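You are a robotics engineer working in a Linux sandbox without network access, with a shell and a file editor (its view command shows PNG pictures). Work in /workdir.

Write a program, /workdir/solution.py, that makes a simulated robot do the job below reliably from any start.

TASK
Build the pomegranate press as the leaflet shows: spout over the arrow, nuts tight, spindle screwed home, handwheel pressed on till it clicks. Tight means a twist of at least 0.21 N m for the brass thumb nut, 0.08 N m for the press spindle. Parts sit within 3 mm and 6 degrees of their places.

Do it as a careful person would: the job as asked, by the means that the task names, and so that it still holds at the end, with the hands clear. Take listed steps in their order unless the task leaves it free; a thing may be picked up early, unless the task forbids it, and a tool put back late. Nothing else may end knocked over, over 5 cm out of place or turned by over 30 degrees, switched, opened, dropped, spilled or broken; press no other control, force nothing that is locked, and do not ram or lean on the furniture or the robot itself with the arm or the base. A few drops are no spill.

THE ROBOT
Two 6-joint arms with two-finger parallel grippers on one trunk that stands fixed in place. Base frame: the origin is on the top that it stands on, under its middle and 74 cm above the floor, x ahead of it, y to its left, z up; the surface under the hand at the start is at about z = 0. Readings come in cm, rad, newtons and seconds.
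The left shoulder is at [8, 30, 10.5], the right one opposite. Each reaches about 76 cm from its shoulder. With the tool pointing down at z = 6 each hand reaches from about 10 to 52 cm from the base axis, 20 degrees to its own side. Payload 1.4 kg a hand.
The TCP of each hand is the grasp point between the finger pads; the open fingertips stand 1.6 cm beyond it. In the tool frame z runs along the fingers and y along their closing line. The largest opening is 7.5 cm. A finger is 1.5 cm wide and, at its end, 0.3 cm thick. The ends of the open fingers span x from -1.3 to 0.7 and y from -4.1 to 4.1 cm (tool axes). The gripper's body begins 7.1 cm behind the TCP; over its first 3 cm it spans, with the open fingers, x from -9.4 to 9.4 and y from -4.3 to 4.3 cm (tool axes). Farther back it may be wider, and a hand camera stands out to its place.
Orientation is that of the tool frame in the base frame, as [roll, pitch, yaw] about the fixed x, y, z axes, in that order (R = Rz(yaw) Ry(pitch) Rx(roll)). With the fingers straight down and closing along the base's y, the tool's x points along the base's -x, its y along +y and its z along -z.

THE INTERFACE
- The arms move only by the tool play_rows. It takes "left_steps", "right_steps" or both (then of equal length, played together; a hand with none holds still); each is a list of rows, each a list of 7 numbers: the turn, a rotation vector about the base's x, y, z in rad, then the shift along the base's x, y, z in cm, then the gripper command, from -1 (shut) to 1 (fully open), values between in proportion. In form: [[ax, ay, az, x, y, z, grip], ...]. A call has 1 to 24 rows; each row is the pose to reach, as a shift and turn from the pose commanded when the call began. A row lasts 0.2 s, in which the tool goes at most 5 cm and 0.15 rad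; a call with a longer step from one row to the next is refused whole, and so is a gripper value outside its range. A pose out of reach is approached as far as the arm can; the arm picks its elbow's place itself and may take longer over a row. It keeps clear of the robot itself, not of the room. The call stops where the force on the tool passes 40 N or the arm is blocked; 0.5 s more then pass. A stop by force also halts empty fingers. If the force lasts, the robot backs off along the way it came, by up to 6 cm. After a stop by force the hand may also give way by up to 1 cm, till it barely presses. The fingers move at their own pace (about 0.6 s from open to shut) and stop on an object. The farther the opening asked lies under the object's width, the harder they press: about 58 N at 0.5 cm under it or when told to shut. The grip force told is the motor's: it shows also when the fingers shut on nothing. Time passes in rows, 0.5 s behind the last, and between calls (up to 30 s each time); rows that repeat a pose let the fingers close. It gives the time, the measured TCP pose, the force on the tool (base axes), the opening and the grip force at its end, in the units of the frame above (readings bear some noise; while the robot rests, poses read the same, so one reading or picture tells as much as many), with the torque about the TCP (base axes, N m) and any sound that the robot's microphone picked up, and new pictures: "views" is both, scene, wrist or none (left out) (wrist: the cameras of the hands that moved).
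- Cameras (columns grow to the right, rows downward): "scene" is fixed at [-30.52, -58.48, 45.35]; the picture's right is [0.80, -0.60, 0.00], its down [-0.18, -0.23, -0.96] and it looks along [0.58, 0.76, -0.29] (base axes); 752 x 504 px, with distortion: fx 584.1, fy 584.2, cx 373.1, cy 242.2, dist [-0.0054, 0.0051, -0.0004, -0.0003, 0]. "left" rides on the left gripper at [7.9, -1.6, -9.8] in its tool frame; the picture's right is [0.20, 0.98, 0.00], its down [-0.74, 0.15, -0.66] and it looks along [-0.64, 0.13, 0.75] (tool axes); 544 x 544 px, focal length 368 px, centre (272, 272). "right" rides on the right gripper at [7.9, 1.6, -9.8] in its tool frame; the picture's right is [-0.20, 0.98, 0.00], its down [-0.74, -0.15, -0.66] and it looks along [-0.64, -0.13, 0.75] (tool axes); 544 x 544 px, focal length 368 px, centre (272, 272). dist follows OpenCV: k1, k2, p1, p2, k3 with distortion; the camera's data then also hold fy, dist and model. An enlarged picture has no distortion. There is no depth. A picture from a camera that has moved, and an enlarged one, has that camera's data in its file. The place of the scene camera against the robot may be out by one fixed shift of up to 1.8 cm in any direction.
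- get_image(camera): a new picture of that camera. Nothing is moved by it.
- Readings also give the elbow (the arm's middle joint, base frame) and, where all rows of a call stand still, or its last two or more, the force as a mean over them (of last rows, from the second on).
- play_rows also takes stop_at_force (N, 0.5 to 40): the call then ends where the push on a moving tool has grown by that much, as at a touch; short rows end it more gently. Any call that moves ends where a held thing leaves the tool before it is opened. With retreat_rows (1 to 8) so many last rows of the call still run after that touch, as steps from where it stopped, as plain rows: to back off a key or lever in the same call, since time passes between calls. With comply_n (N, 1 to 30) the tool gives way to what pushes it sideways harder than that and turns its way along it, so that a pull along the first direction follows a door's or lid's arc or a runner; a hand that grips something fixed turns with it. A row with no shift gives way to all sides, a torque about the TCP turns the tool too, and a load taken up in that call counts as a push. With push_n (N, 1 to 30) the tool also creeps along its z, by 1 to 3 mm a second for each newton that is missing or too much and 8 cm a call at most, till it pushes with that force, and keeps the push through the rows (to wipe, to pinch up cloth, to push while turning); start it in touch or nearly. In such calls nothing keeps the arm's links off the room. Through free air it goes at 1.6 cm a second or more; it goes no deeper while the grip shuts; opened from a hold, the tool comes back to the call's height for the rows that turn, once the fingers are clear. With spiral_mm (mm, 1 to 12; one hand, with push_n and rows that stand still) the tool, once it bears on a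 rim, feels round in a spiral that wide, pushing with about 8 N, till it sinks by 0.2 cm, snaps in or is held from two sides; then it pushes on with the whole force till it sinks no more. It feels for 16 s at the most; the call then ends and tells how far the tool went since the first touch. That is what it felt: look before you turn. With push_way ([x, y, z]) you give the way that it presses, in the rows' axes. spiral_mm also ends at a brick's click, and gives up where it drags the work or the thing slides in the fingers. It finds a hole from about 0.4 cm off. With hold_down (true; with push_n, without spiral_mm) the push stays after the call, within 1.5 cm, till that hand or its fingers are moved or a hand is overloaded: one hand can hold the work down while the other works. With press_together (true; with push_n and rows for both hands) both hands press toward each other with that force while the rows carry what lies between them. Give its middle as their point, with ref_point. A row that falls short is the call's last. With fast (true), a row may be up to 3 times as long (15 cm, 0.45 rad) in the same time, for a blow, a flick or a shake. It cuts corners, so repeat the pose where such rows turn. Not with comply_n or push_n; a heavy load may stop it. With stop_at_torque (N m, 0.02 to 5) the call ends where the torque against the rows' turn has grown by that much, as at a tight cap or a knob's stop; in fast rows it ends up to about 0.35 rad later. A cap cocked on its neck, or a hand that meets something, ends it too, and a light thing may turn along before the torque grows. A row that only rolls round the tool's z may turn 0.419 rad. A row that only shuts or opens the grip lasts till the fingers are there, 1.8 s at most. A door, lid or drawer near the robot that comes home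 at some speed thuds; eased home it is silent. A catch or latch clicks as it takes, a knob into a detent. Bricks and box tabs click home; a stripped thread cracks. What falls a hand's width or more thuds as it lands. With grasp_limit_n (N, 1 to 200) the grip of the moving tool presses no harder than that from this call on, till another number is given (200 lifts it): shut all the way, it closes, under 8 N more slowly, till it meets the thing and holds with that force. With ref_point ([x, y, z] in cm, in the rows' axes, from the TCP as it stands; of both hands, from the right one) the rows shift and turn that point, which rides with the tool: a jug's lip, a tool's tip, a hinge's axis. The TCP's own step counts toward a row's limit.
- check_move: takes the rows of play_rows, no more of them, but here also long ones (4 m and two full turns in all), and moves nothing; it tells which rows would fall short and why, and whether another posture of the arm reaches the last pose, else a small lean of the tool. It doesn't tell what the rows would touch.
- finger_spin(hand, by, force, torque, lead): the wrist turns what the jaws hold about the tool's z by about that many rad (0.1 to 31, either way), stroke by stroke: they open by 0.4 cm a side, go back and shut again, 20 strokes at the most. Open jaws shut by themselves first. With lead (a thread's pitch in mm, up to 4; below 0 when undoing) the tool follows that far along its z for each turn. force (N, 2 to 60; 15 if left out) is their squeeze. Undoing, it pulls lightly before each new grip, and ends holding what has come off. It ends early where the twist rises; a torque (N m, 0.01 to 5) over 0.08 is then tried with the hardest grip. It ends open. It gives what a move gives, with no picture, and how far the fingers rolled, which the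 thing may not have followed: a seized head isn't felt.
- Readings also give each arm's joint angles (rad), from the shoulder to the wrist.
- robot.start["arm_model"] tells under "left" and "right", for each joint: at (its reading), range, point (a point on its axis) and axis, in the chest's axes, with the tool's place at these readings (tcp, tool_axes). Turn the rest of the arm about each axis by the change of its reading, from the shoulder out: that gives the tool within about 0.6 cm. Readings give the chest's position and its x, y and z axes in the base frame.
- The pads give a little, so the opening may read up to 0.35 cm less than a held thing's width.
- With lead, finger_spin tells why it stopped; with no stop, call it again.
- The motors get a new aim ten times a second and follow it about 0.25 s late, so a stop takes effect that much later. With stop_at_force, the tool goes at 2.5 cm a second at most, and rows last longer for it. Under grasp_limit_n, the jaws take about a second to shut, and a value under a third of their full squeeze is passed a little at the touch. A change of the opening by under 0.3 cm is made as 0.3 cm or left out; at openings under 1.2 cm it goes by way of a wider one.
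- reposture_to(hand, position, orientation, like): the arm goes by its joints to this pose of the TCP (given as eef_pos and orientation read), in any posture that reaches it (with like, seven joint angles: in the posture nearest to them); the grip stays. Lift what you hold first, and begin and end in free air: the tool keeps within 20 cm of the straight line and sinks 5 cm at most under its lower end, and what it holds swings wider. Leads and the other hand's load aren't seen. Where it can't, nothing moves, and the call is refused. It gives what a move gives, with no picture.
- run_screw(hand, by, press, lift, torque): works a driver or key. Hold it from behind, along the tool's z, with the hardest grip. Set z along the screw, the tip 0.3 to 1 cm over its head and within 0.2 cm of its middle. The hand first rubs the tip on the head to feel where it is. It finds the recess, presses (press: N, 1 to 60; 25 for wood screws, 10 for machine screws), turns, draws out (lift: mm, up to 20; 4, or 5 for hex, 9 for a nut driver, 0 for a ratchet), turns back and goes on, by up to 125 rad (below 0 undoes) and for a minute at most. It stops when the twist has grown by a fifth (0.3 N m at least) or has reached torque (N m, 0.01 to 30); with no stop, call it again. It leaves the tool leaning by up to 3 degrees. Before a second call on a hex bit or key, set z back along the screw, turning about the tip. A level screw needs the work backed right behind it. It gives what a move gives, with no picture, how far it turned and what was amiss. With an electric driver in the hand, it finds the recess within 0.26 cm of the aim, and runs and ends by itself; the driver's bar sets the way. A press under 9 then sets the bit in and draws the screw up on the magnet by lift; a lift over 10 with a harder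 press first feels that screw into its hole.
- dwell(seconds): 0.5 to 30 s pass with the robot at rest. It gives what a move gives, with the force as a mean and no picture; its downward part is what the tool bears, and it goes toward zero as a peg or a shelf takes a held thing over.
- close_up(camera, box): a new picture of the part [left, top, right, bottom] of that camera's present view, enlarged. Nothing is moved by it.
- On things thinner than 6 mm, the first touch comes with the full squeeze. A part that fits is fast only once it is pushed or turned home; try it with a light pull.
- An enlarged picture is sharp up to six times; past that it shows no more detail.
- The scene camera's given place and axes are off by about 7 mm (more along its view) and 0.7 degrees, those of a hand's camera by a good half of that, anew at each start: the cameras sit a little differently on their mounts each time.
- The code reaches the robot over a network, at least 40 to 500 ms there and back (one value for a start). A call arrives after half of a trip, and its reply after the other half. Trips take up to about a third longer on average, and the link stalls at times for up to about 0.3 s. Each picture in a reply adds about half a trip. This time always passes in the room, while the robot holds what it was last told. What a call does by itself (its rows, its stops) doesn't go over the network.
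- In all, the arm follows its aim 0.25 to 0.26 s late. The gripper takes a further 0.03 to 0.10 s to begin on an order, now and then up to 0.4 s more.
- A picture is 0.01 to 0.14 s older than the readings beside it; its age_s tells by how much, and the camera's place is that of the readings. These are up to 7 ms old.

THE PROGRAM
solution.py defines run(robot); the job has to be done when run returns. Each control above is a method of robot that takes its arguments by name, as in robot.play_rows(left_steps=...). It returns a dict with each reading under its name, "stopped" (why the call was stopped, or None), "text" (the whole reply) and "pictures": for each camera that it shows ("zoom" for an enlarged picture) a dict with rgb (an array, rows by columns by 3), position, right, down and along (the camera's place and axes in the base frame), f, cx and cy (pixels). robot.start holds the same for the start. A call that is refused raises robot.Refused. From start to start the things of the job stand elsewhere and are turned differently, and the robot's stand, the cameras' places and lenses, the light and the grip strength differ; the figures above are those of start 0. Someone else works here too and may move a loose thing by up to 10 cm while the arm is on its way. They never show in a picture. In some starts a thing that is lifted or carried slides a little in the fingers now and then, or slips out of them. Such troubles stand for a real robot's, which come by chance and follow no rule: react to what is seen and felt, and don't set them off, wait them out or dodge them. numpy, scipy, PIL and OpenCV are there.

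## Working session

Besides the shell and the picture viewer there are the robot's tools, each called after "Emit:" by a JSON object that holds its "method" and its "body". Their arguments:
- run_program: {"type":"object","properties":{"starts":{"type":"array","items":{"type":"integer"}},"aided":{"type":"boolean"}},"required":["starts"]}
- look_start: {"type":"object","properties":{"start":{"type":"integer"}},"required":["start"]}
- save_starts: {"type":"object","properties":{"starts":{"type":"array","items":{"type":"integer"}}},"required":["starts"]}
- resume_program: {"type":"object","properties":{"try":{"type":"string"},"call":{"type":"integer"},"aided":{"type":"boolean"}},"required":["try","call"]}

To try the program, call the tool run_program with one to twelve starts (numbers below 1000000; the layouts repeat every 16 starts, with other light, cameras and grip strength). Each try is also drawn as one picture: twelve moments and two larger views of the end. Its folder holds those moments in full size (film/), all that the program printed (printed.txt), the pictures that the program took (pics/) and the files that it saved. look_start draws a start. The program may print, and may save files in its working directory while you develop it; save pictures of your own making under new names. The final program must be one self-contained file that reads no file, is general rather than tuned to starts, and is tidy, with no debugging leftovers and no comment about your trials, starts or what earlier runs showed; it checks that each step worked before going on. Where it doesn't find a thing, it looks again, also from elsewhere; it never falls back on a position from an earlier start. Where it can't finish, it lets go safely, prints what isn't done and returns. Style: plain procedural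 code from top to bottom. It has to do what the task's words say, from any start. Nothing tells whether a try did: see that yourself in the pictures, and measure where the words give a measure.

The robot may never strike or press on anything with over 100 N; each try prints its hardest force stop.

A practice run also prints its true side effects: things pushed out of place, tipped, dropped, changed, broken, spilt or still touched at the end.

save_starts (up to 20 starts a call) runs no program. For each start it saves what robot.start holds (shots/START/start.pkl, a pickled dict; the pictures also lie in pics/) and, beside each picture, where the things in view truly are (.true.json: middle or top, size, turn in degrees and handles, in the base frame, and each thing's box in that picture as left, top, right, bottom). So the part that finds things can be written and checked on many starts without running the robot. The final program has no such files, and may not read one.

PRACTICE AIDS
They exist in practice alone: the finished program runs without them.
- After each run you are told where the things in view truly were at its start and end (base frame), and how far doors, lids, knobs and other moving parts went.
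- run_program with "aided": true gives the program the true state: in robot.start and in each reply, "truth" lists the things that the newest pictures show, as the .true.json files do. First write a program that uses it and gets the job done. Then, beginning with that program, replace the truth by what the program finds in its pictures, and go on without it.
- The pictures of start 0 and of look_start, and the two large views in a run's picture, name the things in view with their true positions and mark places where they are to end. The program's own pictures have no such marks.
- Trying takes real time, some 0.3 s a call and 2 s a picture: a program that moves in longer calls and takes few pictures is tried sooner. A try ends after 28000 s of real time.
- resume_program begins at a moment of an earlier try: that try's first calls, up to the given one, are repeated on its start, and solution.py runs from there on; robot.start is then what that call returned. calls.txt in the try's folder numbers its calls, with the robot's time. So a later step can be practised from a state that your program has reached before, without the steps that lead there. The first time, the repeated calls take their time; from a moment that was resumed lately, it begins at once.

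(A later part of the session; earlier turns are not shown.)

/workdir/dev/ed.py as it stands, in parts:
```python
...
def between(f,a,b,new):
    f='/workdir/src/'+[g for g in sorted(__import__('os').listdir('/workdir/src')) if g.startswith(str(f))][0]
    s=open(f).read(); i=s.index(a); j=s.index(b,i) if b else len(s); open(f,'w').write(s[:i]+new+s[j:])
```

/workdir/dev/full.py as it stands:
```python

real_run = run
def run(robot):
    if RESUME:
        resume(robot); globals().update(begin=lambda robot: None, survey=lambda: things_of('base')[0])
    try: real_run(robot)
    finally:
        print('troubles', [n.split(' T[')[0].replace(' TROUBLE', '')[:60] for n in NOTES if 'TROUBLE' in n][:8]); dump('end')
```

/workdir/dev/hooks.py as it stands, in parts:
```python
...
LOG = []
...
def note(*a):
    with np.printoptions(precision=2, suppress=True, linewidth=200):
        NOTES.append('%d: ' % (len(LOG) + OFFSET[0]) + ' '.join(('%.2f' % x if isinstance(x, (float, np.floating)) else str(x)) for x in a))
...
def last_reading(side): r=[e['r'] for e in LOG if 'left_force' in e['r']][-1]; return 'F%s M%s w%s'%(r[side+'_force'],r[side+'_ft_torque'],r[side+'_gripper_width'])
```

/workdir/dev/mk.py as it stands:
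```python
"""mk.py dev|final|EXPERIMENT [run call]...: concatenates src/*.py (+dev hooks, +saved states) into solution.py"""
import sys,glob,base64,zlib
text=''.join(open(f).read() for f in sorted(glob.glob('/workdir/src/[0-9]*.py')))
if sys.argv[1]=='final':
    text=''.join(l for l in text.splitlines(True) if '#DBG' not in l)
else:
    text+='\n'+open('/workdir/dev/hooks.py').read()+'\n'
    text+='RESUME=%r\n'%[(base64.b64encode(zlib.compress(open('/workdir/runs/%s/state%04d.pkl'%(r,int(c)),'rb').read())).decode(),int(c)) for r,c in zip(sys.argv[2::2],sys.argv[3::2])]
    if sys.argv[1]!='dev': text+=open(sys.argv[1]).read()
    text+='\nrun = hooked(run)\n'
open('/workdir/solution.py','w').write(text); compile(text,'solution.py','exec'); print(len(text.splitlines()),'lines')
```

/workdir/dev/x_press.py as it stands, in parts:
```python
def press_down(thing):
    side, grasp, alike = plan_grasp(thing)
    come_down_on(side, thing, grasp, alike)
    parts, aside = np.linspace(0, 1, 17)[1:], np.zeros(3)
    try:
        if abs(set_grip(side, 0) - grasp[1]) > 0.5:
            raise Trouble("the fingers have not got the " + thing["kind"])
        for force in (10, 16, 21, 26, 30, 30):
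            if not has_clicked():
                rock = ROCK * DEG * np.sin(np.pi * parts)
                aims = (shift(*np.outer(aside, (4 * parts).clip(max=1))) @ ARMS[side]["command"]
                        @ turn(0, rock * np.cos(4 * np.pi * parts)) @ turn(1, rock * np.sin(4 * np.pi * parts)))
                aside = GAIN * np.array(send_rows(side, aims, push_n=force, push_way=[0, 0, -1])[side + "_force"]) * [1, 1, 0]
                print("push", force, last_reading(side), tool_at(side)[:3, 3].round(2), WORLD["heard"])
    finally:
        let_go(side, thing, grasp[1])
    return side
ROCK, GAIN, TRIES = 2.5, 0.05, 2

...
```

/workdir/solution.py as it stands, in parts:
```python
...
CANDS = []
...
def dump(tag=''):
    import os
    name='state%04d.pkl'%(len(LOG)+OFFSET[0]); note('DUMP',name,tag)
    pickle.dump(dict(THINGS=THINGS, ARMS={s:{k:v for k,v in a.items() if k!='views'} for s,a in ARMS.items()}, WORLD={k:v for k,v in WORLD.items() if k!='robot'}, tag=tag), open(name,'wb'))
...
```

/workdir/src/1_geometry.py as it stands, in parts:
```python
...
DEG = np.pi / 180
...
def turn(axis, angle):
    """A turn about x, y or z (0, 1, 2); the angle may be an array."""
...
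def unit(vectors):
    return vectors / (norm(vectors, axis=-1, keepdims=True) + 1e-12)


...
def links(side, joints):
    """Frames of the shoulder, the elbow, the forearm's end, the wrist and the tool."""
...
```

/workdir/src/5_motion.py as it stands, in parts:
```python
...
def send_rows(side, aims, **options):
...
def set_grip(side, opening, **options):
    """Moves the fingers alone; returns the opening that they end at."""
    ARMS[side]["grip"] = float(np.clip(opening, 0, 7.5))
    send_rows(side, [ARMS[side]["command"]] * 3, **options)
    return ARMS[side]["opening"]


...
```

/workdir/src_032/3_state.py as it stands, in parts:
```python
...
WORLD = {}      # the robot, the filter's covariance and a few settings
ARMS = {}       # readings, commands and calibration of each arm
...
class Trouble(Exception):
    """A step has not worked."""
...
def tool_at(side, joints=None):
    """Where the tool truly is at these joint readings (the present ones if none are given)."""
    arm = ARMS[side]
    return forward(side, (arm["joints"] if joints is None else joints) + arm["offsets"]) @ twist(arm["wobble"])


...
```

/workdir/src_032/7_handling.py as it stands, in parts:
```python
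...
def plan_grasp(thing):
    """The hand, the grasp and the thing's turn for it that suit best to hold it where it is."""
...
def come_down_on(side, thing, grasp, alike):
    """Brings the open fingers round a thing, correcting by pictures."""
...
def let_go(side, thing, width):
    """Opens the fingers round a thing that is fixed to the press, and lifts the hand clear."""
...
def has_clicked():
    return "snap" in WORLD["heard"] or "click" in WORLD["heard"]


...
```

Emit:
{"method": "resume_program", "body": {"try": "032_start152", "call": 1559}}

```text
start 152: the program ran to its end; ended at 2793 s after 20 calls; force stops 0; side effects: none; picture: runs/034_start152/film.png
truly, at the start (base frame, cm): juice pan middle [4.2, 64.0, 1.1], turned 158.0 degrees; basket floor middle [38.9, 72.8, 0.9], turned -92.0 degrees; oak stave middle [14.8, 30.3, 4.3], turned -83.0 degrees; oak stave middle [15.3, 25.9, 4.3], turned -83.0 degrees; oak stave middle [19.5, 30.9, 4.3], turned -83.0 degrees; oak stave middle [20.1, 26.4, 4.3], turned -83.0 degrees; oak stave middle [20.6, 22.0, 4.3], turned -83.0 degrees; oak stave middle [21.1, 17.5, 4.3], turned -83.0 degrees; basket hoop middle [33.4, 34.4, 0.9], turned -89.0 degrees; pressing plunger middle [38.0, 87.4, 4.2], turned -30.0 degrees; crossbar middle [39.9, 54.0, 0.8], turned -86.0 degrees; washer middle [36.1, 22.0, 2.7], turned -90.0 degrees; washer middle [36.1, 18.0, 2.7], turned -90.0 degrees; brass thumb nut middle [36.0, 54.7, 1.0], turned -41.0 degrees; brass thumb nut middle [34.5, 12.5, 1.0], turned -37.0 degrees; press spindle middle [52.3, 19.4, 1.2], turned 48.0 degrees
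truly, at the end (base frame, cm): juice pan middle [23.9, 53.0, 5.1], turned -91.0 degrees; basket floor middle [25.2, 53.0, 5.3], turned 1.0 degrees; oak stave middle [22.0, 56.1, 8.6], turned 47.0 degrees; oak stave middle [25.3, 48.6, 8.5], turned 1.0 degrees; oak stave middle [20.8, 52.9, 8.6], turned 91.0 degrees; oak stave middle [25.1, 57.4, 8.6], turned 2.0 degrees; oak stave middle [28.2, 56.2, 8.5], turned -44.0 degrees; oak stave middle [22.1, 49.9, 8.6], turned -44.0 degrees; basket hoop middle [25.2, 53.1, 11.8], turned -15.0 degrees; pressing plunger middle [25.1, 52.9, 10.4], turned -45.0 degrees; crossbar middle [25.1, 53.1, 16.8], turned -90.0 degrees; washer middle [25.0, 62.3, 17.7], turned -55.0 degrees; washer middle [25.0, 43.7, 17.7], turned -44.0 degrees; brass thumb nut middle [25.0, 62.2, 18.9], turned -157.0 degrees; brass thumb nut middle [25.0, 43.8, 18.9], turned 43.0 degrees; press spindle middle [25.1, 53.1, 18.1], turned 118.0 degrees
push 10 F[-1.7, -6.3, 10.8] M[-0.11, -0.03, 0.11] w2.29 [27.53 52.25 23.  ] 
push 16 F[-3.2, -11.3, 16.0] M[0.28, 0.34, 0.19] w2.31 [27.69 52.28 22.76] snap
The press is built.
troubles []
calls 20 cpu 2
```

Emit:
{"method": "resume_program", "body": {"try": "032_start145", "call": 1070}}

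```text
start 145: the program ran to its end; ended at 2344 s after 18 calls; force stops 0; side effects: none; picture: runs/035_start145/film.png
truly, at the start (base frame, cm): juice pan middle [12.2, 46.5, 1.1], turned -4.0 degrees; basket floor middle [44.6, 48.5, 0.9], turned -86.0 degrees; oak stave middle [15.7, 9.0, 4.3], turned -96.0 degrees; oak stave middle [15.3, 4.5, 4.3], turned -96.0 degrees; oak stave middle [14.8, 0.1, 4.3], turned -96.0 degrees; oak stave middle [14.3, -4.4, 4.3], turned -96.0 degrees; oak stave middle [20.5, 8.5, 4.3], turned -96.0 degrees; oak stave middle [20.0, 4.0, 4.3], turned -96.0 degrees; oak stave middle [19.6, -0.4, 4.3], turned -96.0 degrees; oak stave middle [19.1, -4.9, 4.3], turned -96.0 degrees; basket hoop middle [44.2, 8.1, 0.9], turned -98.0 degrees; pressing plunger middle [32.2, 58.3, 4.2], turned -77.0 degrees; crossbar middle [44.2, 29.5, 0.8], turned -99.0 degrees; washer middle [37.1, -2.9, 2.7], turned -96.0 degrees; washer middle [36.7, -6.9, 2.7], turned -96.0 degrees; brass thumb nut middle [17.2, 15.7, 1.0], turned -51.0 degrees
truly, at the end (base frame, cm): juice pan middle [28.8, 28.0, 5.1], turned -90.0 degrees; basket floor middle [30.0, 28.0, 5.3], turned 135.0 degrees; basket hoop middle [30.0, 28.1, 11.8], turned 112.0 degrees; pressing plunger middle [30.1, 28.0, 10.4], turned -123.0 degrees; crossbar middle [30.1, 28.1, 16.8], turned -90.0 degrees; washer middle [30.1, 18.8, 17.7], turned -81.0 degrees; brass thumb nut middle [30.0, 37.2, 18.9], turned -62.0 degrees; brass thumb nut middle [30.0, 18.8, 18.9], turned -105.0 degrees; press spindle middle [30.1, 28.1, 18.1], turned -143.0 degrees; handwheel middle [30.1, 28.1, 22.0], turned 97.0 degrees; carbon brush middle [28.7, -37.9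, 2.0], turned -90.0 degrees; carbon brush middle [28.7, -33.1, 2.0], turned -90.0 degrees; press frame middle [30.0, 28.0, 9.8], turned -90.0 degrees; rubber mount middle [22.5, -37.6, 0.7], turned -90.0 degrees; brush stand middle [28.7, -35.5, 1.0], turned -90.0 degrees; rubber mount middle [22.5, -32.4, 0.7], turned -90.0 degrees
push 10 F[-8.0, 3.0, 10.5] M[-0.03, 0.23, -0.02] w2.26 [28.95 27.86 22.9 ] 
push 16 F[-12.6, 4.2, 17.0] M[-0.31, 0.05, 0.08] w2.3 [29.01 27.87 22.6 ] snap
The press is built.
troubles []
calls 18 cpu 2
```

```bash
cd /workdir; sed -e 's/if not has_clicked():/if True:/' -e 's/^def press_down/def press_one/' -e 's/^ROCK, GAIN, TRIES = 2.5, 0.05, 2/ROCK, TRIES = 2.5, 2\ndef press_down(thing):\n    global GAIN\n    for GAIN in (0.1, 0.05, 0): print(GAIN); side = press_one(thing)\n    return side/' dev/x_press.py > dev/x_press2.py; python dev/mk.py dev/x_press2.py 032_start145 1070
```

```text
2392 lines
```

Emit:
{"method": "resume_program", "body": {"try": "032_start145", "call": 1070}}

```text
start 145: the program ran to its end; ended at 2447 s after 63 calls; force stops 4, the hardest at 64 N; side effects: none; picture: runs/036_start145/film.png
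truly, at the start (base frame, cm): juice pan middle [12.2, 46.5, 1.1], turned -4.0 degrees; basket floor middle [44.6, 48.5, 0.9], turned -86.0 degrees; oak stave middle [15.7, 9.0, 4.3], turned -96.0 degrees; oak stave middle [15.3, 4.5, 4.3], turned -96.0 degrees; oak stave middle [14.8, 0.1, 4.3], turned -96.0 degrees; oak stave middle [14.3, -4.4, 4.3], turned -96.0 degrees; oak stave middle [20.5, 8.5, 4.3], turned -96.0 degrees; oak stave middle [20.0, 4.0, 4.3], turned -96.0 degrees; oak stave middle [19.6, -0.4, 4.3], turned -96.0 degrees; oak stave middle [19.1, -4.9, 4.3], turned -96.0 degrees; basket hoop middle [44.2, 8.1, 0.9], turned -98.0 degrees; pressing plunger middle [32.2, 58.3, 4.2], turned -77.0 degrees; crossbar middle [44.2, 29.5, 0.8], turned -99.0 degrees; washer middle [37.1, -2.9, 2.7], turned -96.0 degrees; washer middle [36.7, -6.9, 2.7], turned -96.0 degrees; brass thumb nut middle [17.2, 15.7, 1.0], turned -51.0 degrees
truly, at the end (base frame, cm): juice pan middle [29.1, 28.0, 5.1], turned -90.0 degrees; basket floor middle [30.4, 28.0, 5.3], turned 136.0 degrees; oak stave middle [26.6, 28.0, 9.3], turned -89.0 degrees; oak stave middle [27.7, 30.9, 9.2], turned 46.0 degrees; oak stave middle [27.8, 25.0, 9.3], turned -45.0 degrees; basket hoop middle [31.6, 28.1, 12.0], turned 115.0 degrees; pressing plunger middle [30.5, 28.1, 10.4], turned -123.0 degrees; crossbar middle [30.3, 28.1, 16.8], turned -90.0 degrees; brass thumb nut middle [30.2, 18.8, 18.9], turned -105.0 degrees; press spindle middle [30.3, 28.1, 18.2], turned -140.0 degrees; handwheel middle [30.2, 28.1, 22.0], turned 99.0 degrees; carbon brush middle [28.7, -37.9, 2.0], turned -90.0 degrees; carbon brush middle [28.7, -33.1, 2.0], turned -90.0 degrees; rubber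 mount middle [22.5, -37.6, 0.7], turned -90.0 degrees; brush stand middle [28.7, -35.5, 1.0], turned -90.0 degrees; press frame middle [30.2, 28.0, 9.8], turned -90.0 degrees
0.1
push 10 F[-8.3, 4.5, 12.4] M[-0.12, 0.34, -0.03] w2.26 [28.89 27.8  22.93] 
push 16 F[-12.4, 3.9, 16.4] M[-0.43, 0.06, 0.04] w2.3 [28.94 27.91 22.59] snap
push 21 F[-16.9, 4.9, 18.9] M[-0.67, 0.1, -0.2] w2.34 [28.88 27.92 22.18] snap
push 26 F[-17.1, 4.0, 26.5] M[-1.07, 0.4, -0.15] w2.38 [28.71 27.98 21.87] snap
push 30 F[-1.7, 4.9, 5.0] M[-0.57, 0.34, -0.23] w2.42 [28.91 27.87 22.63] snap
push 30 F[-23.6, 4.3, 20.4] M[-1.2, 0.74, -0.11] w2.5 [29.69 27.89 22.19] snap
0.05
push 10 F[-8.5, -5.0, 10.0] M[0.6, 0.1, 0.1] w2.26 [28.99 27.4  22.92] snap
push 16 F[-10.9, -6.5, 15.8] M[0.81, 0.16, -0.01] w2.26 [28.95 27.32 22.79] snap
push 21 F[-12.2, -6.4, 21.1] M[1.18, 0.49, 0.15] w2.3 [28.85 27.3  22.56] snap
push 26 F[-19.3, -6.8, 28.5] M[0.98, 0.3, 0.22] w2.3 [28.8  27.26 22.37] snap
push 30 F[-3.0, -3.3, 2.4] M[0.55, 0.34, 0.15] w2.3 [28.85 27.38 23.02] snap
push 30 F[-18.8, -7.9, 25.4] M[1.08, 0.4, 0.11] w2.42 [30.39 27.21 22.66] snap
0
push 10 F[-13.7, -0.9, 6.5] M[0.12, -0.2, 0.04] w2.26 [28.84 27.66 22.69] snap
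push 16 F[-18.6, -0.7, 14.1] M[0.1, -0.04, 0.08] w2.26 [29.56 27.62 22.63] snap
push 21 F[-15.5, -0.9, 17.0] M[0.29, 0.14, 0.06] w2.26 [32.14 27.52 22.46] snap
push 26 F[-21.5, 0.2, 24.3] M[0.5, 1.84, 0.01] w2.26 [33.74 27.45 22.31] snap
push 30 F[-7.2, 0.4, 2.0] M[0.07, -0.23, 0.17] w2.22 [33.71 27.46 23.35] snap
push 30 F[-20.9, 1.9, 13.8] M[0.4, 2.15, -0.03] w2.26 [34.33 27.5  23.74] snap
The press is built.
troubles []
calls 63 cpu 5
```

```bash
cd /workdir; cat > dev/x_press.py <<'E'
def press_down(thing):
    side, grasp, alike = plan_grasp(thing)
    come_down_on(side, thing, grasp, alike)
    try:
        if abs(set_grip(side, 0) - grasp[1]) > 0.5:
            raise Trouble("the fingers have not got the " + thing["kind"])
        lean = unit((tool_at(side) - links(side, ARMS[side]["joints"])[2])[:3, 3]); print("lean", lean.round(2))
        for scale, force in ((1, 10), (1, 16), (1, 21), (1, 26), (0.5, 16), (1.5, 16), (1.5, 21)):
            send_rows(side, [ARMS[side]["command"]] * 12, push_n=force, push_way=unit(lean * [-scale, -scale, 1]).tolist())
            print("push", scale, force, last_reading(side), tool_at(side)[:3, 3].round(2), WORLD["heard"], LOG[-1]["r"]["stopped"], LOG[-1]["r"]["t"])
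    finally:
        let_go(side, thing, grasp[1])
    return side
TRIES = 1
E
cat dev/full.py >> dev/x_press.py; python dev/mk.py dev/x_press.py 032_start145 1070 032_start146 1238 032_start152 1559
```

```text
2384 lines
```

Emit:
{"method": "resume_program", "body": {"try": "032_start145", "call": 1070}}

```text
start 145: the program ran to its end; ended at 2358 s after 23 calls; force stops 0; side effects: none; picture: runs/037_start145/film.png
truly, at the start (base frame, cm): juice pan middle [12.2, 46.5, 1.1], turned -4.0 degrees; basket floor middle [44.6, 48.5, 0.9], turned -86.0 degrees; oak stave middle [15.7, 9.0, 4.3], turned -96.0 degrees; oak stave middle [15.3, 4.5, 4.3], turned -96.0 degrees; oak stave middle [14.8, 0.1, 4.3], turned -96.0 degrees; oak stave middle [14.3, -4.4, 4.3], turned -96.0 degrees; oak stave middle [20.5, 8.5, 4.3], turned -96.0 degrees; oak stave middle [20.0, 4.0, 4.3], turned -96.0 degrees; oak stave middle [19.6, -0.4, 4.3], turned -96.0 degrees; oak stave middle [19.1, -4.9, 4.3], turned -96.0 degrees; basket hoop middle [44.2, 8.1, 0.9], turned -98.0 degrees; pressing plunger middle [32.2, 58.3, 4.2], turned -77.0 degrees; crossbar middle [44.2, 29.5, 0.8], turned -99.0 degrees; washer middle [37.1, -2.9, 2.7], turned -96.0 degrees; washer middle [36.7, -6.9, 2.7], turned -96.0 degrees; brass thumb nut middle [17.2, 15.7, 1.0], turned -51.0 degrees
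truly, at the end (base frame, cm): juice pan middle [28.8, 28.0, 5.1], turned -90.0 degrees; basket floor middle [30.0, 28.0, 5.3], turned 135.0 degrees; basket hoop middle [30.0, 28.1, 11.8], turned 112.0 degrees; pressing plunger middle [30.1, 28.0, 10.4], turned -123.0 degrees; crossbar middle [30.1, 28.1, 16.8], turned -90.0 degrees; washer middle [30.1, 18.8, 17.7], turned -81.0 degrees; brass thumb nut middle [30.0, 18.8, 18.9], turned -105.0 degrees; press spindle middle [30.1, 28.1, 18.1], turned -143.0 degrees; handwheel middle [30.1, 28.1, 22.1], turned 94.0 degrees; carbon brush middle [28.7, -37.9, 2.0], turned -90.0 degrees; carbon brush middle [28.7, -33.1, 2.0], turned -90.0 degrees; press frame middle [30.0, 28.0, 9.8], turned -90.0 degrees; rubber mount middle [22.5, -37.6, 0.7], turned -90.0 degrees; brush stand middle [28.7, -35.5, 1.0], turned -90.0 degrees; rubber mount middle [22.5, -32.4, 0.7], turned -90.0 degrees; capacitor middle [28.7, -26.5, 1.6], turned -90.0 degrees
lean [ 0.43 -0.15 -0.89]
push 1 10 F[-1.2, -0.5, 10.5] M[0.03, 0.33, 0.07] w2.26 [28.74 28.07 23.16]  None 2328.5
push 1 16 F[-3.2, -1.3, 17.9] M[-0.28, 0.41, 0.09] w2.26 [28.65 28.15 22.81]  None 2331.7
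push 1 21 F[-5.8, -0.8, 22.3] M[-0.44, 0.48, 0.05] w2.3 [28.57 28.17 22.33]  None 2335.0
push 1 26 F[-9.6, -1.0, 28.8] M[-0.67, 0.52, 0.06] w2.34 [28.42 28.23 21.99]  None 2338.2
push 0.5 16 F[-10.4, -1.8, 21.5] M[-0.52, 0.25, 0.07] w2.34 [28.44 28.17 22.  ]  None 2341.5
push 1.5 16 F[-7.3, -2.5, 27.3] M[-0.66, 0.53, 0.14] w2.34 [28.42 28.28 21.98]  None 2344.7
push 1.5 21 F[-6.0, -2.4, 30.0] M[-0.77, 0.62, 0.13] w2.34 [28.44 28.31 21.92]  None 2347.9
Stopped, as the wheel has not clicked. Not done: 1 x wheel.
troubles ['1092: the wheel has not clicked  ']
calls 23 cpu 2
```

```bash
cd /workdir; cat > dev/x_press.py <<'E'
def press_down(thing):
    side, grasp, alike = plan_grasp(thing)
    come_down_on(side, thing, grasp, alike)
    parts = np.linspace(0, 1, 17)[1:]
    swell = 2 * DEG * np.sin(np.pi * parts)
    rocking = turn(0, swell * np.cos(4 * np.pi * parts)) @ turn(1, swell * np.sin(4 * np.pi * parts))
    try:
        if abs(set_grip(side, 0) - grasp[1]) > 0.5:
            raise Trouble("the fingers have not got the " + thing["kind"])
        way = unit((tool_at(side) - links(side, ARMS[side]["joints"])[2])[:3, 3] * [-1.2, -1.2, 1])
        for force in (9, 13, 17, 20, 23):
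            send_rows(side, ARMS[side]["command"] @ rocking, push_n=force, push_way=way.tolist())
            print("push", force, last_reading(side), tool_at(side)[:3, 3].round(2), WORLD["heard"], LOG[-1]["r"]["stopped"])
    finally:
        let_go(side, thing, grasp[1])
    return side
TRIES = 1
E
cat dev/full.py >> dev/x_press.py; python dev/mk.py dev/x_press.py 032_start145 1070 032_start146 1238 032_start152 1559
```

```text
2387 lines
```

Emit:
{"method": "resume_program", "body": {"try": "032_start145", "call": 1070}}

```text
start 145: the program ran to its end; ended at 2354 s after 20 calls; force stops 0; side effects: none; picture: runs/038_start145/film.png
truly, at the start (base frame, cm): juice pan middle [12.2, 46.5, 1.1], turned -4.0 degrees; basket floor middle [44.6, 48.5, 0.9], turned -86.0 degrees; oak stave middle [15.7, 9.0, 4.3], turned -96.0 degrees; oak stave middle [15.3, 4.5, 4.3], turned -96.0 degrees; oak stave middle [14.8, 0.1, 4.3], turned -96.0 degrees; oak stave middle [14.3, -4.4, 4.3], turned -96.0 degrees; oak stave middle [20.5, 8.5, 4.3], turned -96.0 degrees; oak stave middle [20.0, 4.0, 4.3], turned -96.0 degrees; oak stave middle [19.6, -0.4, 4.3], turned -96.0 degrees; oak stave middle [19.1, -4.9, 4.3], turned -96.0 degrees; basket hoop middle [44.2, 8.1, 0.9], turned -98.0 degrees; pressing plunger middle [32.2, 58.3, 4.2], turned -77.0 degrees; crossbar middle [44.2, 29.5, 0.8], turned -99.0 degrees; washer middle [37.1, -2.9, 2.7], turned -96.0 degrees; washer middle [36.7, -6.9, 2.7], turned -96.0 degrees; brass thumb nut middle [17.2, 15.7, 1.0], turned -51.0 degrees
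truly, at the end (base frame, cm): juice pan middle [28.8, 28.0, 5.1], turned -90.0 degrees; basket floor middle [30.0, 28.0, 5.3], turned 135.0 degrees; basket hoop middle [30.0, 28.1, 11.8], turned 112.0 degrees; pressing plunger middle [30.1, 28.0, 10.4], turned -123.0 degrees; crossbar middle [30.1, 28.1, 16.8], turned -90.0 degrees; washer middle [30.1, 18.8, 17.7], turned -81.0 degrees; brass thumb nut middle [30.0, 18.8, 18.9], turned -105.0 degrees; press spindle middle [30.1, 28.1, 18.1], turned -143.0 degrees; handwheel middle [30.1, 28.1, 22.1], turned 94.0 degrees; carbon brush middle [28.7, -37.9, 2.0], turned -90.0 degrees; carbon brush middle [28.7, -33.1, 2.0], turned -90.0 degrees; press frame middle [30.0, 28.0, 9.8], turned -90.0 degrees; rubber mount middle [22.5, -37.6, 0.7], turned -90.0 degrees; brush stand middle [28.7, -35.5, 1.0], turned -90.0 degrees; rubber mount middle [22.5, -32.4, 0.7], turned -90.0 degrees; capacitor middle [28.7, -26.5, 1.6], turned -90.0 degrees
push 9 F[0.4, 0.6, 9.7] M[-0.1, 0.29, -0.01] w2.26 [28.77 28.07 23.  ]  None
push 13 F[-2.5, -1.9, 15.9] M[-0.27, 0.25, 0.14] w2.3 [28.64 28.21 22.69]  None
push 17 F[-3.0, -3.2, 17.8] M[-0.4, 0.34, 0.0] w2.3 [28.48 28.25 22.31]  None
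push 20 F[-1.5, -5.8, 19.8] M[-0.71, 0.51, 0.04] w2.34 [28.47 28.37 21.92]  None
push 23 F[4.2, -8.1, 27.1] M[-0.94, 0.78, 0.2] w2.42 [28.47 28.51 21.79]  None
Stopped, as the wheel has not clicked. Not done: 1 x wheel.
troubles ['1089: the wheel has not clicked  ']
calls 20 cpu 2
```

Emit:
{"method": "resume_program", "body": {"try": "032_start146", "call": 1238}}

```text
start 146: the program ran to its end; ended at 2523 s after 20 calls; force stops 0; side effects: none; picture: runs/039_start146/film.png
truly, at the start (base frame, cm): juice pan middle [26.1, 33.3, 1.1], turned -59.0 degrees; basket floor middle [44.3, 29.0, 0.9], turned -93.0 degrees; oak stave middle [16.1, -12.5, 4.3], turned -86.0 degrees; oak stave middle [16.5, -17.0, 4.3], turned -86.0 degrees; oak stave middle [16.8, -21.5, 4.3], turned -86.0 degrees; oak stave middle [17.2, -26.0, 4.3], turned -86.0 degrees; oak stave middle [20.9, -12.2, 4.3], turned -86.0 degrees; oak stave middle [21.3, -16.6, 4.3], turned -86.0 degrees; oak stave middle [21.6, -21.1, 4.3], turned -86.0 degrees; oak stave middle [22.0, -25.6, 4.3], turned -86.0 degrees; basket hoop middle [38.3, -12.9, 0.9], turned -93.0 degrees; pressing plunger middle [43.8, 42.3, 4.2], turned -161.0 degrees; crossbar middle [46.6, 10.3, 0.8], turned 93.0 degrees; washer middle [44.0, -24.1, 2.7], turned -83.0 degrees; washer middle [44.5, -28.1, 2.7], turned -83.0 degrees; brass thumb nut middle [47.7, -17.4, 1.0], turned -179.0 degrees
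truly, at the end (base frame, cm): juice pan middle [28.8, 8.1, 5.1], turned -90.0 degrees; basket floor middle [30.0, 8.2, 5.3], turned -180.0 degrees; oak stave middle [26.9, 11.3, 8.5], turned -135.0 degrees; oak stave middle [30.0, 3.8, 8.6], turned 0.0 degrees; oak stave middle [30.0, 12.6, 8.5], turned -1.0 degrees; oak stave middle [25.6, 8.2, 8.5], turned -90.0 degrees; basket hoop middle [29.9, 8.1, 11.8], turned -62.0 degrees; pressing plunger middle [30.0, 8.3, 10.4], turned 123.0 degrees; crossbar middle [30.0, 8.1, 16.8], turned 90.0 degrees; washer middle [30.0, -1.2, 17.7], turned -29.0 degrees; brass thumb nut middle [30.0, -1.2, 18.9], turned -22.0 degrees; brass thumb nut middle [30.0, 17.2, 18.9], turned 86.0 degrees; press spindle middle [30.0, 8.1, 18.2], turned -128.0 degrees; handwheel middle [30.0, 8.1, 22.0], turned 117.0 degrees; capacitor middle [28.7, -46.5, 1.6], turned -90.0 degrees; rubber mount middle [22.5, -42.0, 0.7], turned -90.0 degrees
push 9 F[-0.1, 0.3, 12.6] M[0.07, 0.15, 0.04] w2.3 [29.98  8.18 23.27]  None
push 13 F[-4.0, 2.5, 13.2] M[0.08, 0.12, 0.02] w2.3 [30.03  8.12 22.85]  None
push 17 F[-6.5, 4.0, 17.9] M[0.21, 0.14, 0.06] w2.3 [30.05  8.15 22.7 ] snap None
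push 20 F[-10.5, 7.1, 21.3] M[0.07, -0.1, -0.05] w2.3 [30.01  8.18 22.26] snap None
push 23 F[-15.4, 9.9, 26.3] M[0.09, -0.24, 0.11] w2.3 [30.    8.26 22.04] snap None
The press is built.
troubles []
calls 20 cpu 2
```

Emit:
{"method": "resume_program", "body": {"try": "032_start152", "call": 1559}}

```text
start 152: the program ran to its end; ended at 2805 s after 23 calls; force stops 0; side effects: none; picture: runs/040_start152/film.png
truly, at the start (base frame, cm): juice pan middle [4.2, 64.0, 1.1], turned 158.0 degrees; basket floor middle [38.9, 72.8, 0.9], turned -92.0 degrees; oak stave middle [14.8, 30.3, 4.3], turned -83.0 degrees; oak stave middle [15.3, 25.9, 4.3], turned -83.0 degrees; oak stave middle [19.5, 30.9, 4.3], turned -83.0 degrees; oak stave middle [20.1, 26.4, 4.3], turned -83.0 degrees; oak stave middle [20.6, 22.0, 4.3], turned -83.0 degrees; oak stave middle [21.1, 17.5, 4.3], turned -83.0 degrees; basket hoop middle [33.4, 34.4, 0.9], turned -89.0 degrees; pressing plunger middle [38.0, 87.4, 4.2], turned -30.0 degrees; crossbar middle [39.9, 54.0, 0.8], turned -86.0 degrees; washer middle [36.1, 22.0, 2.7], turned -90.0 degrees; washer middle [36.1, 18.0, 2.7], turned -90.0 degrees; brass thumb nut middle [36.0, 54.7, 1.0], turned -41.0 degrees; brass thumb nut middle [34.5, 12.5, 1.0], turned -37.0 degrees; press spindle middle [52.3, 19.4, 1.2], turned 48.0 degrees
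truly, at the end (base frame, cm): juice pan middle [23.9, 53.0, 5.1], turned -91.0 degrees; basket floor middle [25.2, 53.0, 5.3], turned 1.0 degrees; oak stave middle [22.0, 56.1, 8.6], turned 47.0 degrees; oak stave middle [25.3, 48.6, 8.5], turned 1.0 degrees; oak stave middle [20.8, 52.9, 8.6], turned 91.0 degrees; oak stave middle [25.1, 57.4, 8.6], turned 2.0 degrees; oak stave middle [28.2, 56.2, 8.6], turned -44.0 degrees; oak stave middle [22.1, 49.9, 8.6], turned -44.0 degrees; basket hoop middle [25.2, 53.1, 11.8], turned -15.0 degrees; pressing plunger middle [25.1, 52.9, 10.4], turned -45.0 degrees; crossbar middle [25.1, 53.1, 16.8], turned -90.0 degrees; washer middle [25.0, 62.2, 17.7], turned -55.0 degrees; washer middle [25.0, 43.7, 17.7], turned -44.0 degrees; brass thumb nut middle [25.0, 62.2, 18.9], turned -157.0 degrees; brass thumb nut middle [25.0, 43.8, 18.9], turned 43.0 degrees; press spindle middle [25.1, 53.1, 18.1], turned 118.0 degrees
push 9 F[-0.5, 0.1, 8.6] M[-0.13, 0.03, -0.02] w2.29 [27.59 51.8  23.17]  None
push 13 F[1.3, 0.1, 14.4] M[0.05, 0.2, 0.01] w2.29 [27.71 51.78 22.64]  None
push 17 F[1.1, 1.0, 18.1] M[0.08, 0.78, 0.2] w2.31 [27.82 51.59 22.28]  None
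push 20 F[1.0, 2.1, 20.0] M[0.1, 0.91, 0.26] w2.35 [27.9  51.45 21.93]  None
push 23 F[-3.8, -3.2, 2.0] M[0.01, 0.18, 0.03] w2.39 [27.45 51.86 22.84]  stopped in row 16 (left hand): the arm was blocked; the commanded pose is now the measured one
Stopped, as the wheel has not clicked. Not done: 1 x wheel.
troubles ['1581: the wheel has not clicked  ']
calls 23 cpu 2
```

```bash
cd /workdir; cat > tmp/e6.py <<'E'
exec(open('/workdir/dev/ed.py').read())
between(7,'def press_down(thing):',None,'''def press_down(thing):
    """Grips a thing and presses it down harder and harder till it clicks or gives way sideways; gives the hand.

    A light push rocks it so that it does not jam; every second time it gets a steady, hard push instead.
    """
    side, grasp, alike = plan_grasp(thing)
    come_down_on(side, thing, grasp, alike)
    thing["presses"] += 1
    rock, forces = (2.5 * DEG, (10, 13, 16, 18)) if thing["presses"] % 2 else (0, (10, 16, 21, 26, 30))
    start, angles = tool_at(side), np.arange(1, 17) * np.pi / 4
    swell = rock * np.sin(angles / 4)
    rocking = turn(0, swell * np.cos(angles)) @ turn(1, swell * np.sin(angles))
    try:
        if abs(set_grip(side, 0) - grasp[1]) > 0.5:
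            raise Trouble("the fingers have not got the " + thing["kind"])
        for force in forces:
            if not has_clicked() and norm((tool_at(side) - start)[:2, 3]) < 0.7:
                send_rows(side, ARMS[side]["command"] @ rocking, push_n=force, push_way=[0, 0, -1])
                note("push", force, last_reading(side), (tool_at(side) - start)[:3, 3])  #DBG
    finally:
        let_go(side, thing, grasp[1])
    return side
''')
E
python tmp/e6.py; tail -n 26 src/7_handling.py | head -5; python dev/mk.py dev/full.py 032_start145 1070 032_start146 1238 032_start152 1559
```

```text
def has_clicked():
    return "snap" in WORLD["heard"] or "click" in WORLD["heard"]


def press_down(thing):
2373 lines
```

Emit:
{"method": "resume_program", "body": {"try": "032_start145", "call": 1070}}

```text
start 145: the program ran to its end; ended at 2339 s after 17 calls; force stops 0; side effects: none; picture: runs/041_start145/film.png
truly, at the start (base frame, cm): juice pan middle [12.2, 46.5, 1.1], turned -4.0 degrees; basket floor middle [44.6, 48.5, 0.9], turned -86.0 degrees; oak stave middle [15.7, 9.0, 4.3], turned -96.0 degrees; oak stave middle [15.3, 4.5, 4.3], turned -96.0 degrees; oak stave middle [14.8, 0.1, 4.3], turned -96.0 degrees; oak stave middle [14.3, -4.4, 4.3], turned -96.0 degrees; oak stave middle [20.5, 8.5, 4.3], turned -96.0 degrees; oak stave middle [20.0, 4.0, 4.3], turned -96.0 degrees; oak stave middle [19.6, -0.4, 4.3], turned -96.0 degrees; oak stave middle [19.1, -4.9, 4.3], turned -96.0 degrees; basket hoop middle [44.2, 8.1, 0.9], turned -98.0 degrees; pressing plunger middle [32.2, 58.3, 4.2], turned -77.0 degrees; crossbar middle [44.2, 29.5, 0.8], turned -99.0 degrees; washer middle [37.1, -2.9, 2.7], turned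 -96.0 degrees; washer middle [36.7, -6.9, 2.7], turned -96.0 degrees; brass thumb nut middle [17.2, 15.7, 1.0], turned -51.0 degrees
truly, at the end (base frame, cm): juice pan middle [28.8, 28.0, 5.1], turned -90.0 degrees; basket floor middle [30.0, 28.0, 5.3], turned 135.0 degrees; basket hoop middle [30.0, 28.1, 11.8], turned 112.0 degrees; pressing plunger middle [30.1, 28.0, 10.4], turned -123.0 degrees; crossbar middle [30.1, 28.1, 16.8], turned -90.0 degrees; washer middle [30.0, 37.2, 17.7], turned -36.0 degrees; washer middle [30.1, 18.8, 17.7], turned -81.0 degrees; brass thumb nut middle [30.0, 37.2, 18.9], turned -62.0 degrees; brass thumb nut middle [30.0, 18.8, 18.9], turned -105.0 degrees; press spindle middle [30.1, 28.1, 18.1], turned -143.0 degrees; handwheel middle [30.1, 28.1, 22.0], turned 103.0 degrees; carbon brush middle [28.7, -37.9, 2.0], turned -90.0 degrees; carbon brush middle [28.7, -33.1, 2.0], turned -90.0 degrees; press frame middle [30.0, 28.0, 9.8], turned -90.0 degrees; rubber mount middle [22.5, -37.6, 0.7], turned -90.0 degrees; brush stand middle [28.7, -35.5, 1.0], turned -90.0 degrees
The press is built.
troubles []
calls 17 cpu 2
```

Emit:
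{"method": "resume_program", "body": {"try": "032_start152", "call": 1559}}

```text
start 152: the program ran to its end; ended at 2793 s after 21 calls; force stops 0; side effects: none; picture: runs/042_start152/film.png
truly, at the start (base frame, cm): juice pan middle [4.2, 64.0, 1.1], turned 158.0 degrees; basket floor middle [38.9, 72.8, 0.9], turned -92.0 degrees; oak stave middle [14.8, 30.3, 4.3], turned -83.0 degrees; oak stave middle [15.3, 25.9, 4.3], turned -83.0 degrees; oak stave middle [19.5, 30.9, 4.3], turned -83.0 degrees; oak stave middle [20.1, 26.4, 4.3], turned -83.0 degrees; oak stave middle [20.6, 22.0, 4.3], turned -83.0 degrees; oak stave middle [21.1, 17.5, 4.3], turned -83.0 degrees; basket hoop middle [33.4, 34.4, 0.9], turned -89.0 degrees; pressing plunger middle [38.0, 87.4, 4.2], turned -30.0 degrees; crossbar middle [39.9, 54.0, 0.8], turned -86.0 degrees; washer middle [36.1, 22.0, 2.7], turned -90.0 degrees; washer middle [36.1, 18.0, 2.7], turned -90.0 degrees; brass thumb nut middle [36.0, 54.7, 1.0], turned -41.0 degrees; brass thumb nut middle [34.5, 12.5, 1.0], turned -37.0 degrees; press spindle middle [52.3, 19.4, 1.2], turned 48.0 degrees
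truly, at the end (base frame, cm): juice pan middle [23.9, 53.0, 5.1], turned -91.0 degrees; basket floor middle [25.2, 53.0, 5.3], turned 1.0 degrees; oak stave middle [22.0, 56.1, 8.6], turned 47.0 degrees; oak stave middle [25.3, 48.6, 8.5], turned 1.0 degrees; oak stave middle [20.8, 52.9, 8.6], turned 91.0 degrees; oak stave middle [25.1, 57.4, 8.6], turned 2.0 degrees; oak stave middle [28.2, 56.2, 8.6], turned -44.0 degrees; oak stave middle [22.1, 49.9, 8.6], turned -44.0 degrees; basket hoop middle [25.2, 53.1, 11.8], turned -15.0 degrees; pressing plunger middle [25.1, 52.9, 10.4], turned -45.0 degrees; crossbar middle [25.1, 53.1, 16.8], turned -90.0 degrees; washer middle [25.0, 62.3, 17.7], turned -55.0 degrees; washer middle [25.0, 43.7, 17.7], turned -44.0 degrees; brass thumb nut middle [25.0, 62.2, 18.9], turned -157.0 degrees; brass thumb nut middle [25.0, 43.8, 18.9], turned 43.0 degrees; press spindle middle [25.1, 53.1, 18.1], turned 118.0 degrees
The press is built.
troubles []
calls 21 cpu 2
```

```bash
cd /workdir; grep -h "push\|heard\|TROUBLE" runs/04[12]_*/notes.txt | cut -c1-150
```

```text
1081: SAYS heard snap
1081: push 10 F[-8.3, 6.6, 14.6] M[-0.35, 0.15, -0.1] w2.3 [ 0.02 -0.01 -0.59]
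1573: push 10 F[-3.6, -7.6, 9.9] M[-0.02, -0.11, 0.12] w2.29 [-0.16  0.01 -0.4 ]
1574: SAYS heard snap
1574: push 13 F[-3.9, -10.5, 14.0] M[0.18, 0.51, 0.23] w2.31 [-0.1   0.07 -0.55]
```

```bash
cd /workdir; for r in 032_start152 032_start155; do (OMP_NUM_THREADS=1 timeout 200 python tmp/s12.py $r > tmp/dry_$r.txt 2>&1 &) ; done; python dev/mk.py final; grep -c "note(\|dump(\|LOG\|CANDS\|open(\|#DBG" solution.py; sleep 5; while pgrep -f "s12.p[y]" >/dev/null; do sleep 3; done; for r in 032_start152 032_start155; do awk '{printf "%s %s %s| ", $2,$3,$5}' tmp/dry_$r.txt; echo; done; rm -rf src_043; cp -r src src_043
```

```text
2249 lines
0
plan pan 1.50| route care | plan floor 2.92| plan plunger 3.76| draw plan 2.22| draw [54.28 0.82]| draw plan 2.1| draw [51.43 0.99]| draw plan 2.18| draw [48.72 1.33]| plan wheel 3.77| plan stave 4.13| plan stave 4.00| plan stave 2.37| plan stave 5.83| plan stave 2.27| plan stave 6.51| plan stave 3.76| plan stave 6.79| plan stave 2.04| plan stave 7.44| plan stave 2.84| plan stave 9.71| plan stave 3.97| plan hoop 2.32| plan plunger 1.31| plan press 3| plan bar 7.95| plan washer 3.59| plan washer 3.51| plan nut 2.13| turning 0 0.| plan nut 3.37| turning 0 0.| plan spindle 7.12| plan spindle 2.50| turning 0 0.| plan wheel 2.67| 3724  | 
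plan pan 1.11| plan floor 1.59| plan stave 4.08| plan stave 4.13| plan stave 1.85| plan stave 1.79| plan stave 1.72| plan stave 1.69| plan stave 1.75| plan stave 1.72| plan hoop 2.01| plan plunger 1.25| plan press 3| plan bar 5.47| plan washer 3.12| plan washer 3.21| plan nut 2.02| turning 0 0.| plan nut 2.08| turning 0 0.| plan spindle 7.45| plan spindle 2.09| turning 0 0.| plan wheel 2.92| 3058  | 
```

Emit:
{"method": "run_program", "body": {"starts": [156,157,158,159]}}

```text
start 156: the program ran to its end; ended at 2587 s after 1225 calls; force stops 0; side effects: none; picture: runs/043_start156/film.png
truly, at the start (base frame, cm): juice pan middle [18.5, 53.8, 1.1], turned 55.0 degrees; basket floor middle [38.3, 48.1, 0.9], turned -71.0 degrees; oak stave middle [22.1, 10.3, 4.3], turned -90.0 degrees; oak stave middle [22.1, 5.8, 4.3], turned -90.0 degrees; oak stave middle [22.1, 1.3, 4.3], turned -90.0 degrees; oak stave middle [22.1, -3.2, 4.3], turned -90.0 degrees; oak stave middle [26.9, 10.3, 4.3], turned -90.0 degrees; oak stave middle [26.9, 5.8, 4.3], turned -90.0 degrees; oak stave middle [26.9, 1.3, 4.3], turned -90.0 degrees; oak stave middle [26.9, -3.2, 4.3], turned -90.0 degrees; basket hoop middle [39.2, 7.8, 0.9], turned 179.0 degrees; pressing plunger middle [36.8, 61.8, 4.2], turned -69.0 degrees; crossbar middle [43.4, 27.2, 0.8], turned -80.0 degrees; washer middle [40.4, -7.7, 2.7], turned -88.0 degrees; brass thumb nut middle [16.4, 6.3, 1.0], turned 144.0 degrees; handwheel middle [53.0, 61.7, 1.2], turned 117.0 degrees
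truly, at the end (base frame, cm): juice pan middle [28.9, 27.9, 5.1], turned -91.0 degrees; basket floor middle [30.2, 27.9, 5.3], turned 0.0 degrees; oak stave middle [34.6, 27.9, 8.5], turned -90.0 degrees; oak stave middle [33.3, 24.8, 8.5], turned 44.0 degrees; oak stave middle [27.1, 31.0, 8.6], turned 45.0 degrees; oak stave middle [30.2, 23.5, 8.5], turned -1.0 degrees; oak stave middle [25.8, 28.0, 8.6], turned -90.0 degrees; oak stave middle [33.3, 31.0, 8.6], turned -45.0 degrees; oak stave middle [27.1, 24.8, 8.6], turned -45.0 degrees; oak stave middle [30.2, 32.3, 8.6], turned 0.0 degrees; basket hoop middle [30.2, 28.0, 11.8], turned -150.0 degrees; pressing plunger middle [30.1, 27.8, 10.4], turned -116.0 degrees; crossbar middle [30.1, 28.1, 16.8], turned -90.0 degrees; washer middle [30.0, 37.2, 17.7], turned -53.0 degrees; washer middle [30.0, 18.8, 17.7], turned -82.0 degrees; brass thumb nut middle [30.1, 37.2, 18.9], turned 133.0 degrees
The press is built.

start 157: the program ran to its end; ended at 2569 s after 1415 calls; force stops 0; side effects: none; picture: runs/043_start157/film.png
truly, at the start (base frame, cm): juice pan middle [13.2, 51.6, 1.1], turned -133.0 degrees; basket floor middle [41.3, 48.0, 0.9], turned -103.0 degrees; oak stave middle [13.5, 23.2, 4.3], turned -95.0 degrees; oak stave middle [13.1, 18.8, 4.3], turned -95.0 degrees; oak stave middle [12.6, 14.3, 4.3], turned -95.0 degrees; oak stave middle [12.2, 9.8, 4.3], turned -95.0 degrees; oak stave middle [18.3, 22.8, 4.3], turned -95.0 degrees; oak stave middle [17.8, 18.3, 4.3], turned -95.0 degrees; oak stave middle [17.4, 13.8, 4.3], turned -95.0 degrees; oak stave middle [17.0, 9.4, 4.3], turned -95.0 degrees; basket hoop middle [43.0, 8.2, 0.9], turned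 -93.0 degrees; pressing plunger middle [43.3, 62.6, 4.2], turned -92.0 degrees; crossbar middle [41.6, 28.3, 0.8], turned -86.0 degrees; washer middle [35.6, -5.5, 2.7], turned -96.0 degrees; washer middle [35.2, -9.5, 2.7], turned -96.0 degrees; brass thumb nut middle [42.8, -4.3, 2.8], turned -18.0 degrees
truly, at the end (base frame, cm): juice pan middle [28.7, 27.9, 5.1], turned -88.0 degrees; basket floor middle [29.8, 27.9, 5.3], turned -179.0 degrees; oak stave middle [29.8, 32.3, 8.5], turned -179.0 degrees; oak stave middle [26.8, 24.8, 8.5], turned 136.0 degrees; oak stave middle [25.5, 27.9, 8.5], turned -89.0 degrees; basket hoop middle [29.8, 27.9, 11.8], turned 118.0 degrees; pressing plunger middle [30.0, 28.0, 10.4], turned -135.0 degrees; crossbar middle [30.0, 27.9, 16.8], turned -90.0 degrees; washer middle [29.9, 37.2, 17.7], turned -54.0 degrees; washer middle [30.0, 18.8, 17.7], turned -95.0 degrees; brass thumb nut middle [30.0, 37.2, 18.9], turned 162.0 degrees; brass thumb nut middle [29.9, 18.8, 18.9], turned -107.0 degrees; press spindle middle [30.0, 27.9, 18.2], turned -115.0 degrees; handwheel middle [30.0, 27.9, 22.0], turned 4.0 degrees; press frame middle [29.9, 28.0, 9.8], turned -90.0 degrees; carbon brush middle [28.7, -37.9, 2.0], turned -90.0 degrees
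The press is built.

start 158: the program ran to its end; ended at 2279 s after 1102 calls; force stops 0; side effects: none; picture: runs/043_start158/film.png
truly, at the start (base frame, cm): juice pan middle [20.5, 50.6, 1.1], turned -87.0 degrees; basket floor middle [45.2, 49.3, 0.9], turned -87.0 degrees; oak stave middle [14.5, 7.7, 4.3], turned -55.0 degrees; oak stave middle [17.1, 4.0, 4.3], turned -55.0 degrees; oak stave middle [19.7, 0.4, 4.3], turned -55.0 degrees; oak stave middle [22.3, -3.3, 4.3], turned -55.0 degrees; oak stave middle [18.5, 10.5, 4.3], turned -55.0 degrees; oak stave middle [21.1, 6.8, 4.3], turned -55.0 degrees; oak stave middle [23.6, 3.1, 4.3], turned -55.0 degrees; oak stave middle [26.2, -0.6, 4.3], turned -55.0 degrees; basket hoop middle [39.0, 6.4, 0.9], turned -102.0 degrees; pressing plunger middle [36.9, 62.7, 4.2], turned -80.0 degrees; crossbar middle [44.9, 29.9, 0.8], turned 96.0 degrees; washer middle [45.1, -4.4, 2.7], turned -89.0 degrees; washer middle [45.2, -8.4, 2.7], turned -89.0 degrees; brass thumb nut middle [52.3, 2.2, 1.0], turned 115.0 degrees
truly, at the end (base frame, cm): juice pan middle [28.8, 27.9, 5.1], turned -90.0 degrees; basket floor middle [30.0, 28.0, 5.3], turned 1.0 degrees; oak stave middle [25.6, 27.8, 8.6], turned 91.0 degrees; oak stave middle [29.9, 32.4, 8.6], turned 2.0 degrees; oak stave middle [26.9, 24.8, 8.6], turned -44.0 degrees; basket hoop middle [30.0, 28.1, 11.8], turned 80.0 degrees; pressing plunger middle [30.0, 28.0, 10.4], turned -141.0 degrees; crossbar middle [30.1, 28.0, 16.8], turned -90.0 degrees; washer middle [30.0, 37.2, 17.7], turned -38.0 degrees; washer middle [30.0, 18.8, 17.7], turned -60.0 degrees; brass thumb nut middle [30.0, 18.8, 18.9], turned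 109.0 degrees; brass thumb nut middle [30.0, 37.2, 18.9], turned -89.0 degrees; press spindle middle [30.1, 28.0, 18.2], turned 149.0 degrees; handwheel middle [30.1, 28.0, 22.0], turned -129.0 degrees; carbon brush middle [28.7, -37.9, 2.0], turned -90.0 degrees; press frame middle [30.0, 28.0, 9.8], turned -90.0 degrees
The press is built.

start 159: the program ran to its end; ended at 2520 s after 1236 calls; force stops 0; side effects: none; picture: runs/043_start159/film.png
truly, at the start (base frame, cm): juice pan middle [11.4, 51.0, 1.1], turned -109.0 degrees; basket floor middle [38.8, 46.8, 0.9], turned -89.0 degrees; oak stave middle [23.2, 8.6, 4.3], turned -100.0 degrees; oak stave middle [22.4, 4.2, 4.3], turned -100.0 degrees; oak stave middle [21.6, -0.3, 4.3], turned -100.0 degrees; oak stave middle [20.8, -4.7, 4.3], turned -100.0 degrees; oak stave middle [27.9, 7.8, 4.3], turned -100.0 degrees; oak stave middle [27.1, 3.3, 4.3], turned -100.0 degrees; oak stave middle [26.3, -1.1, 4.3], turned -100.0 degrees; oak stave middle [25.5, -5.5, 4.3], turned -100.0 degrees; basket hoop middle [40.0, 8.0, 0.9], turned -88.0 degrees; crossbar middle [44.4, 27.6, 0.8], turned 77.0 degrees; washer middle [42.3, -4.4, 2.7], turned -71.0 degrees; washer middle [43.6, -8.2, 2.7], turned -71.0 degrees; brass thumb nut middle [46.9, 15.0, 1.0], turned 103.0 degrees; brass thumb nut middle [13.5, 2.7, 1.0], turned 98.0 degrees
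truly, at the end (base frame, cm): juice pan middle [28.8, 27.9, 5.1], turned -88.0 degrees; basket floor middle [30.1, 28.0, 5.3], turned -178.0 degrees; oak stave middle [34.4, 28.2, 8.6], turned -88.0 degrees; oak stave middle [33.3, 25.1, 8.6], turned 47.0 degrees; oak stave middle [26.9, 31.0, 8.5], turned 47.0 degrees; oak stave middle [33.0, 31.2, 8.6], turned -43.0 degrees; oak stave middle [25.7, 27.8, 8.5], turned -88.0 degrees; oak stave middle [30.3, 23.6, 8.6], turned 2.0 degrees; oak stave middle [27.1, 24.8, 8.6], turned -43.0 degrees; oak stave middle [29.9, 32.4, 8.5], turned 2.0 degrees; basket hoop middle [30.0, 28.1, 11.8], turned -67.0 degrees; pressing plunger middle [30.1, 28.0, 10.4], turned -121.0 degrees; crossbar middle [30.1, 28.0, 16.8], turned 90.0 degrees; washer middle [30.1, 37.2, 17.7], turned -53.0 degrees; washer middle [30.0, 18.8, 17.7], turned -165.0 degrees; brass thumb nut middle [30.0, 18.8, 18.9], turned -36.0 degrees
The press is built.
```

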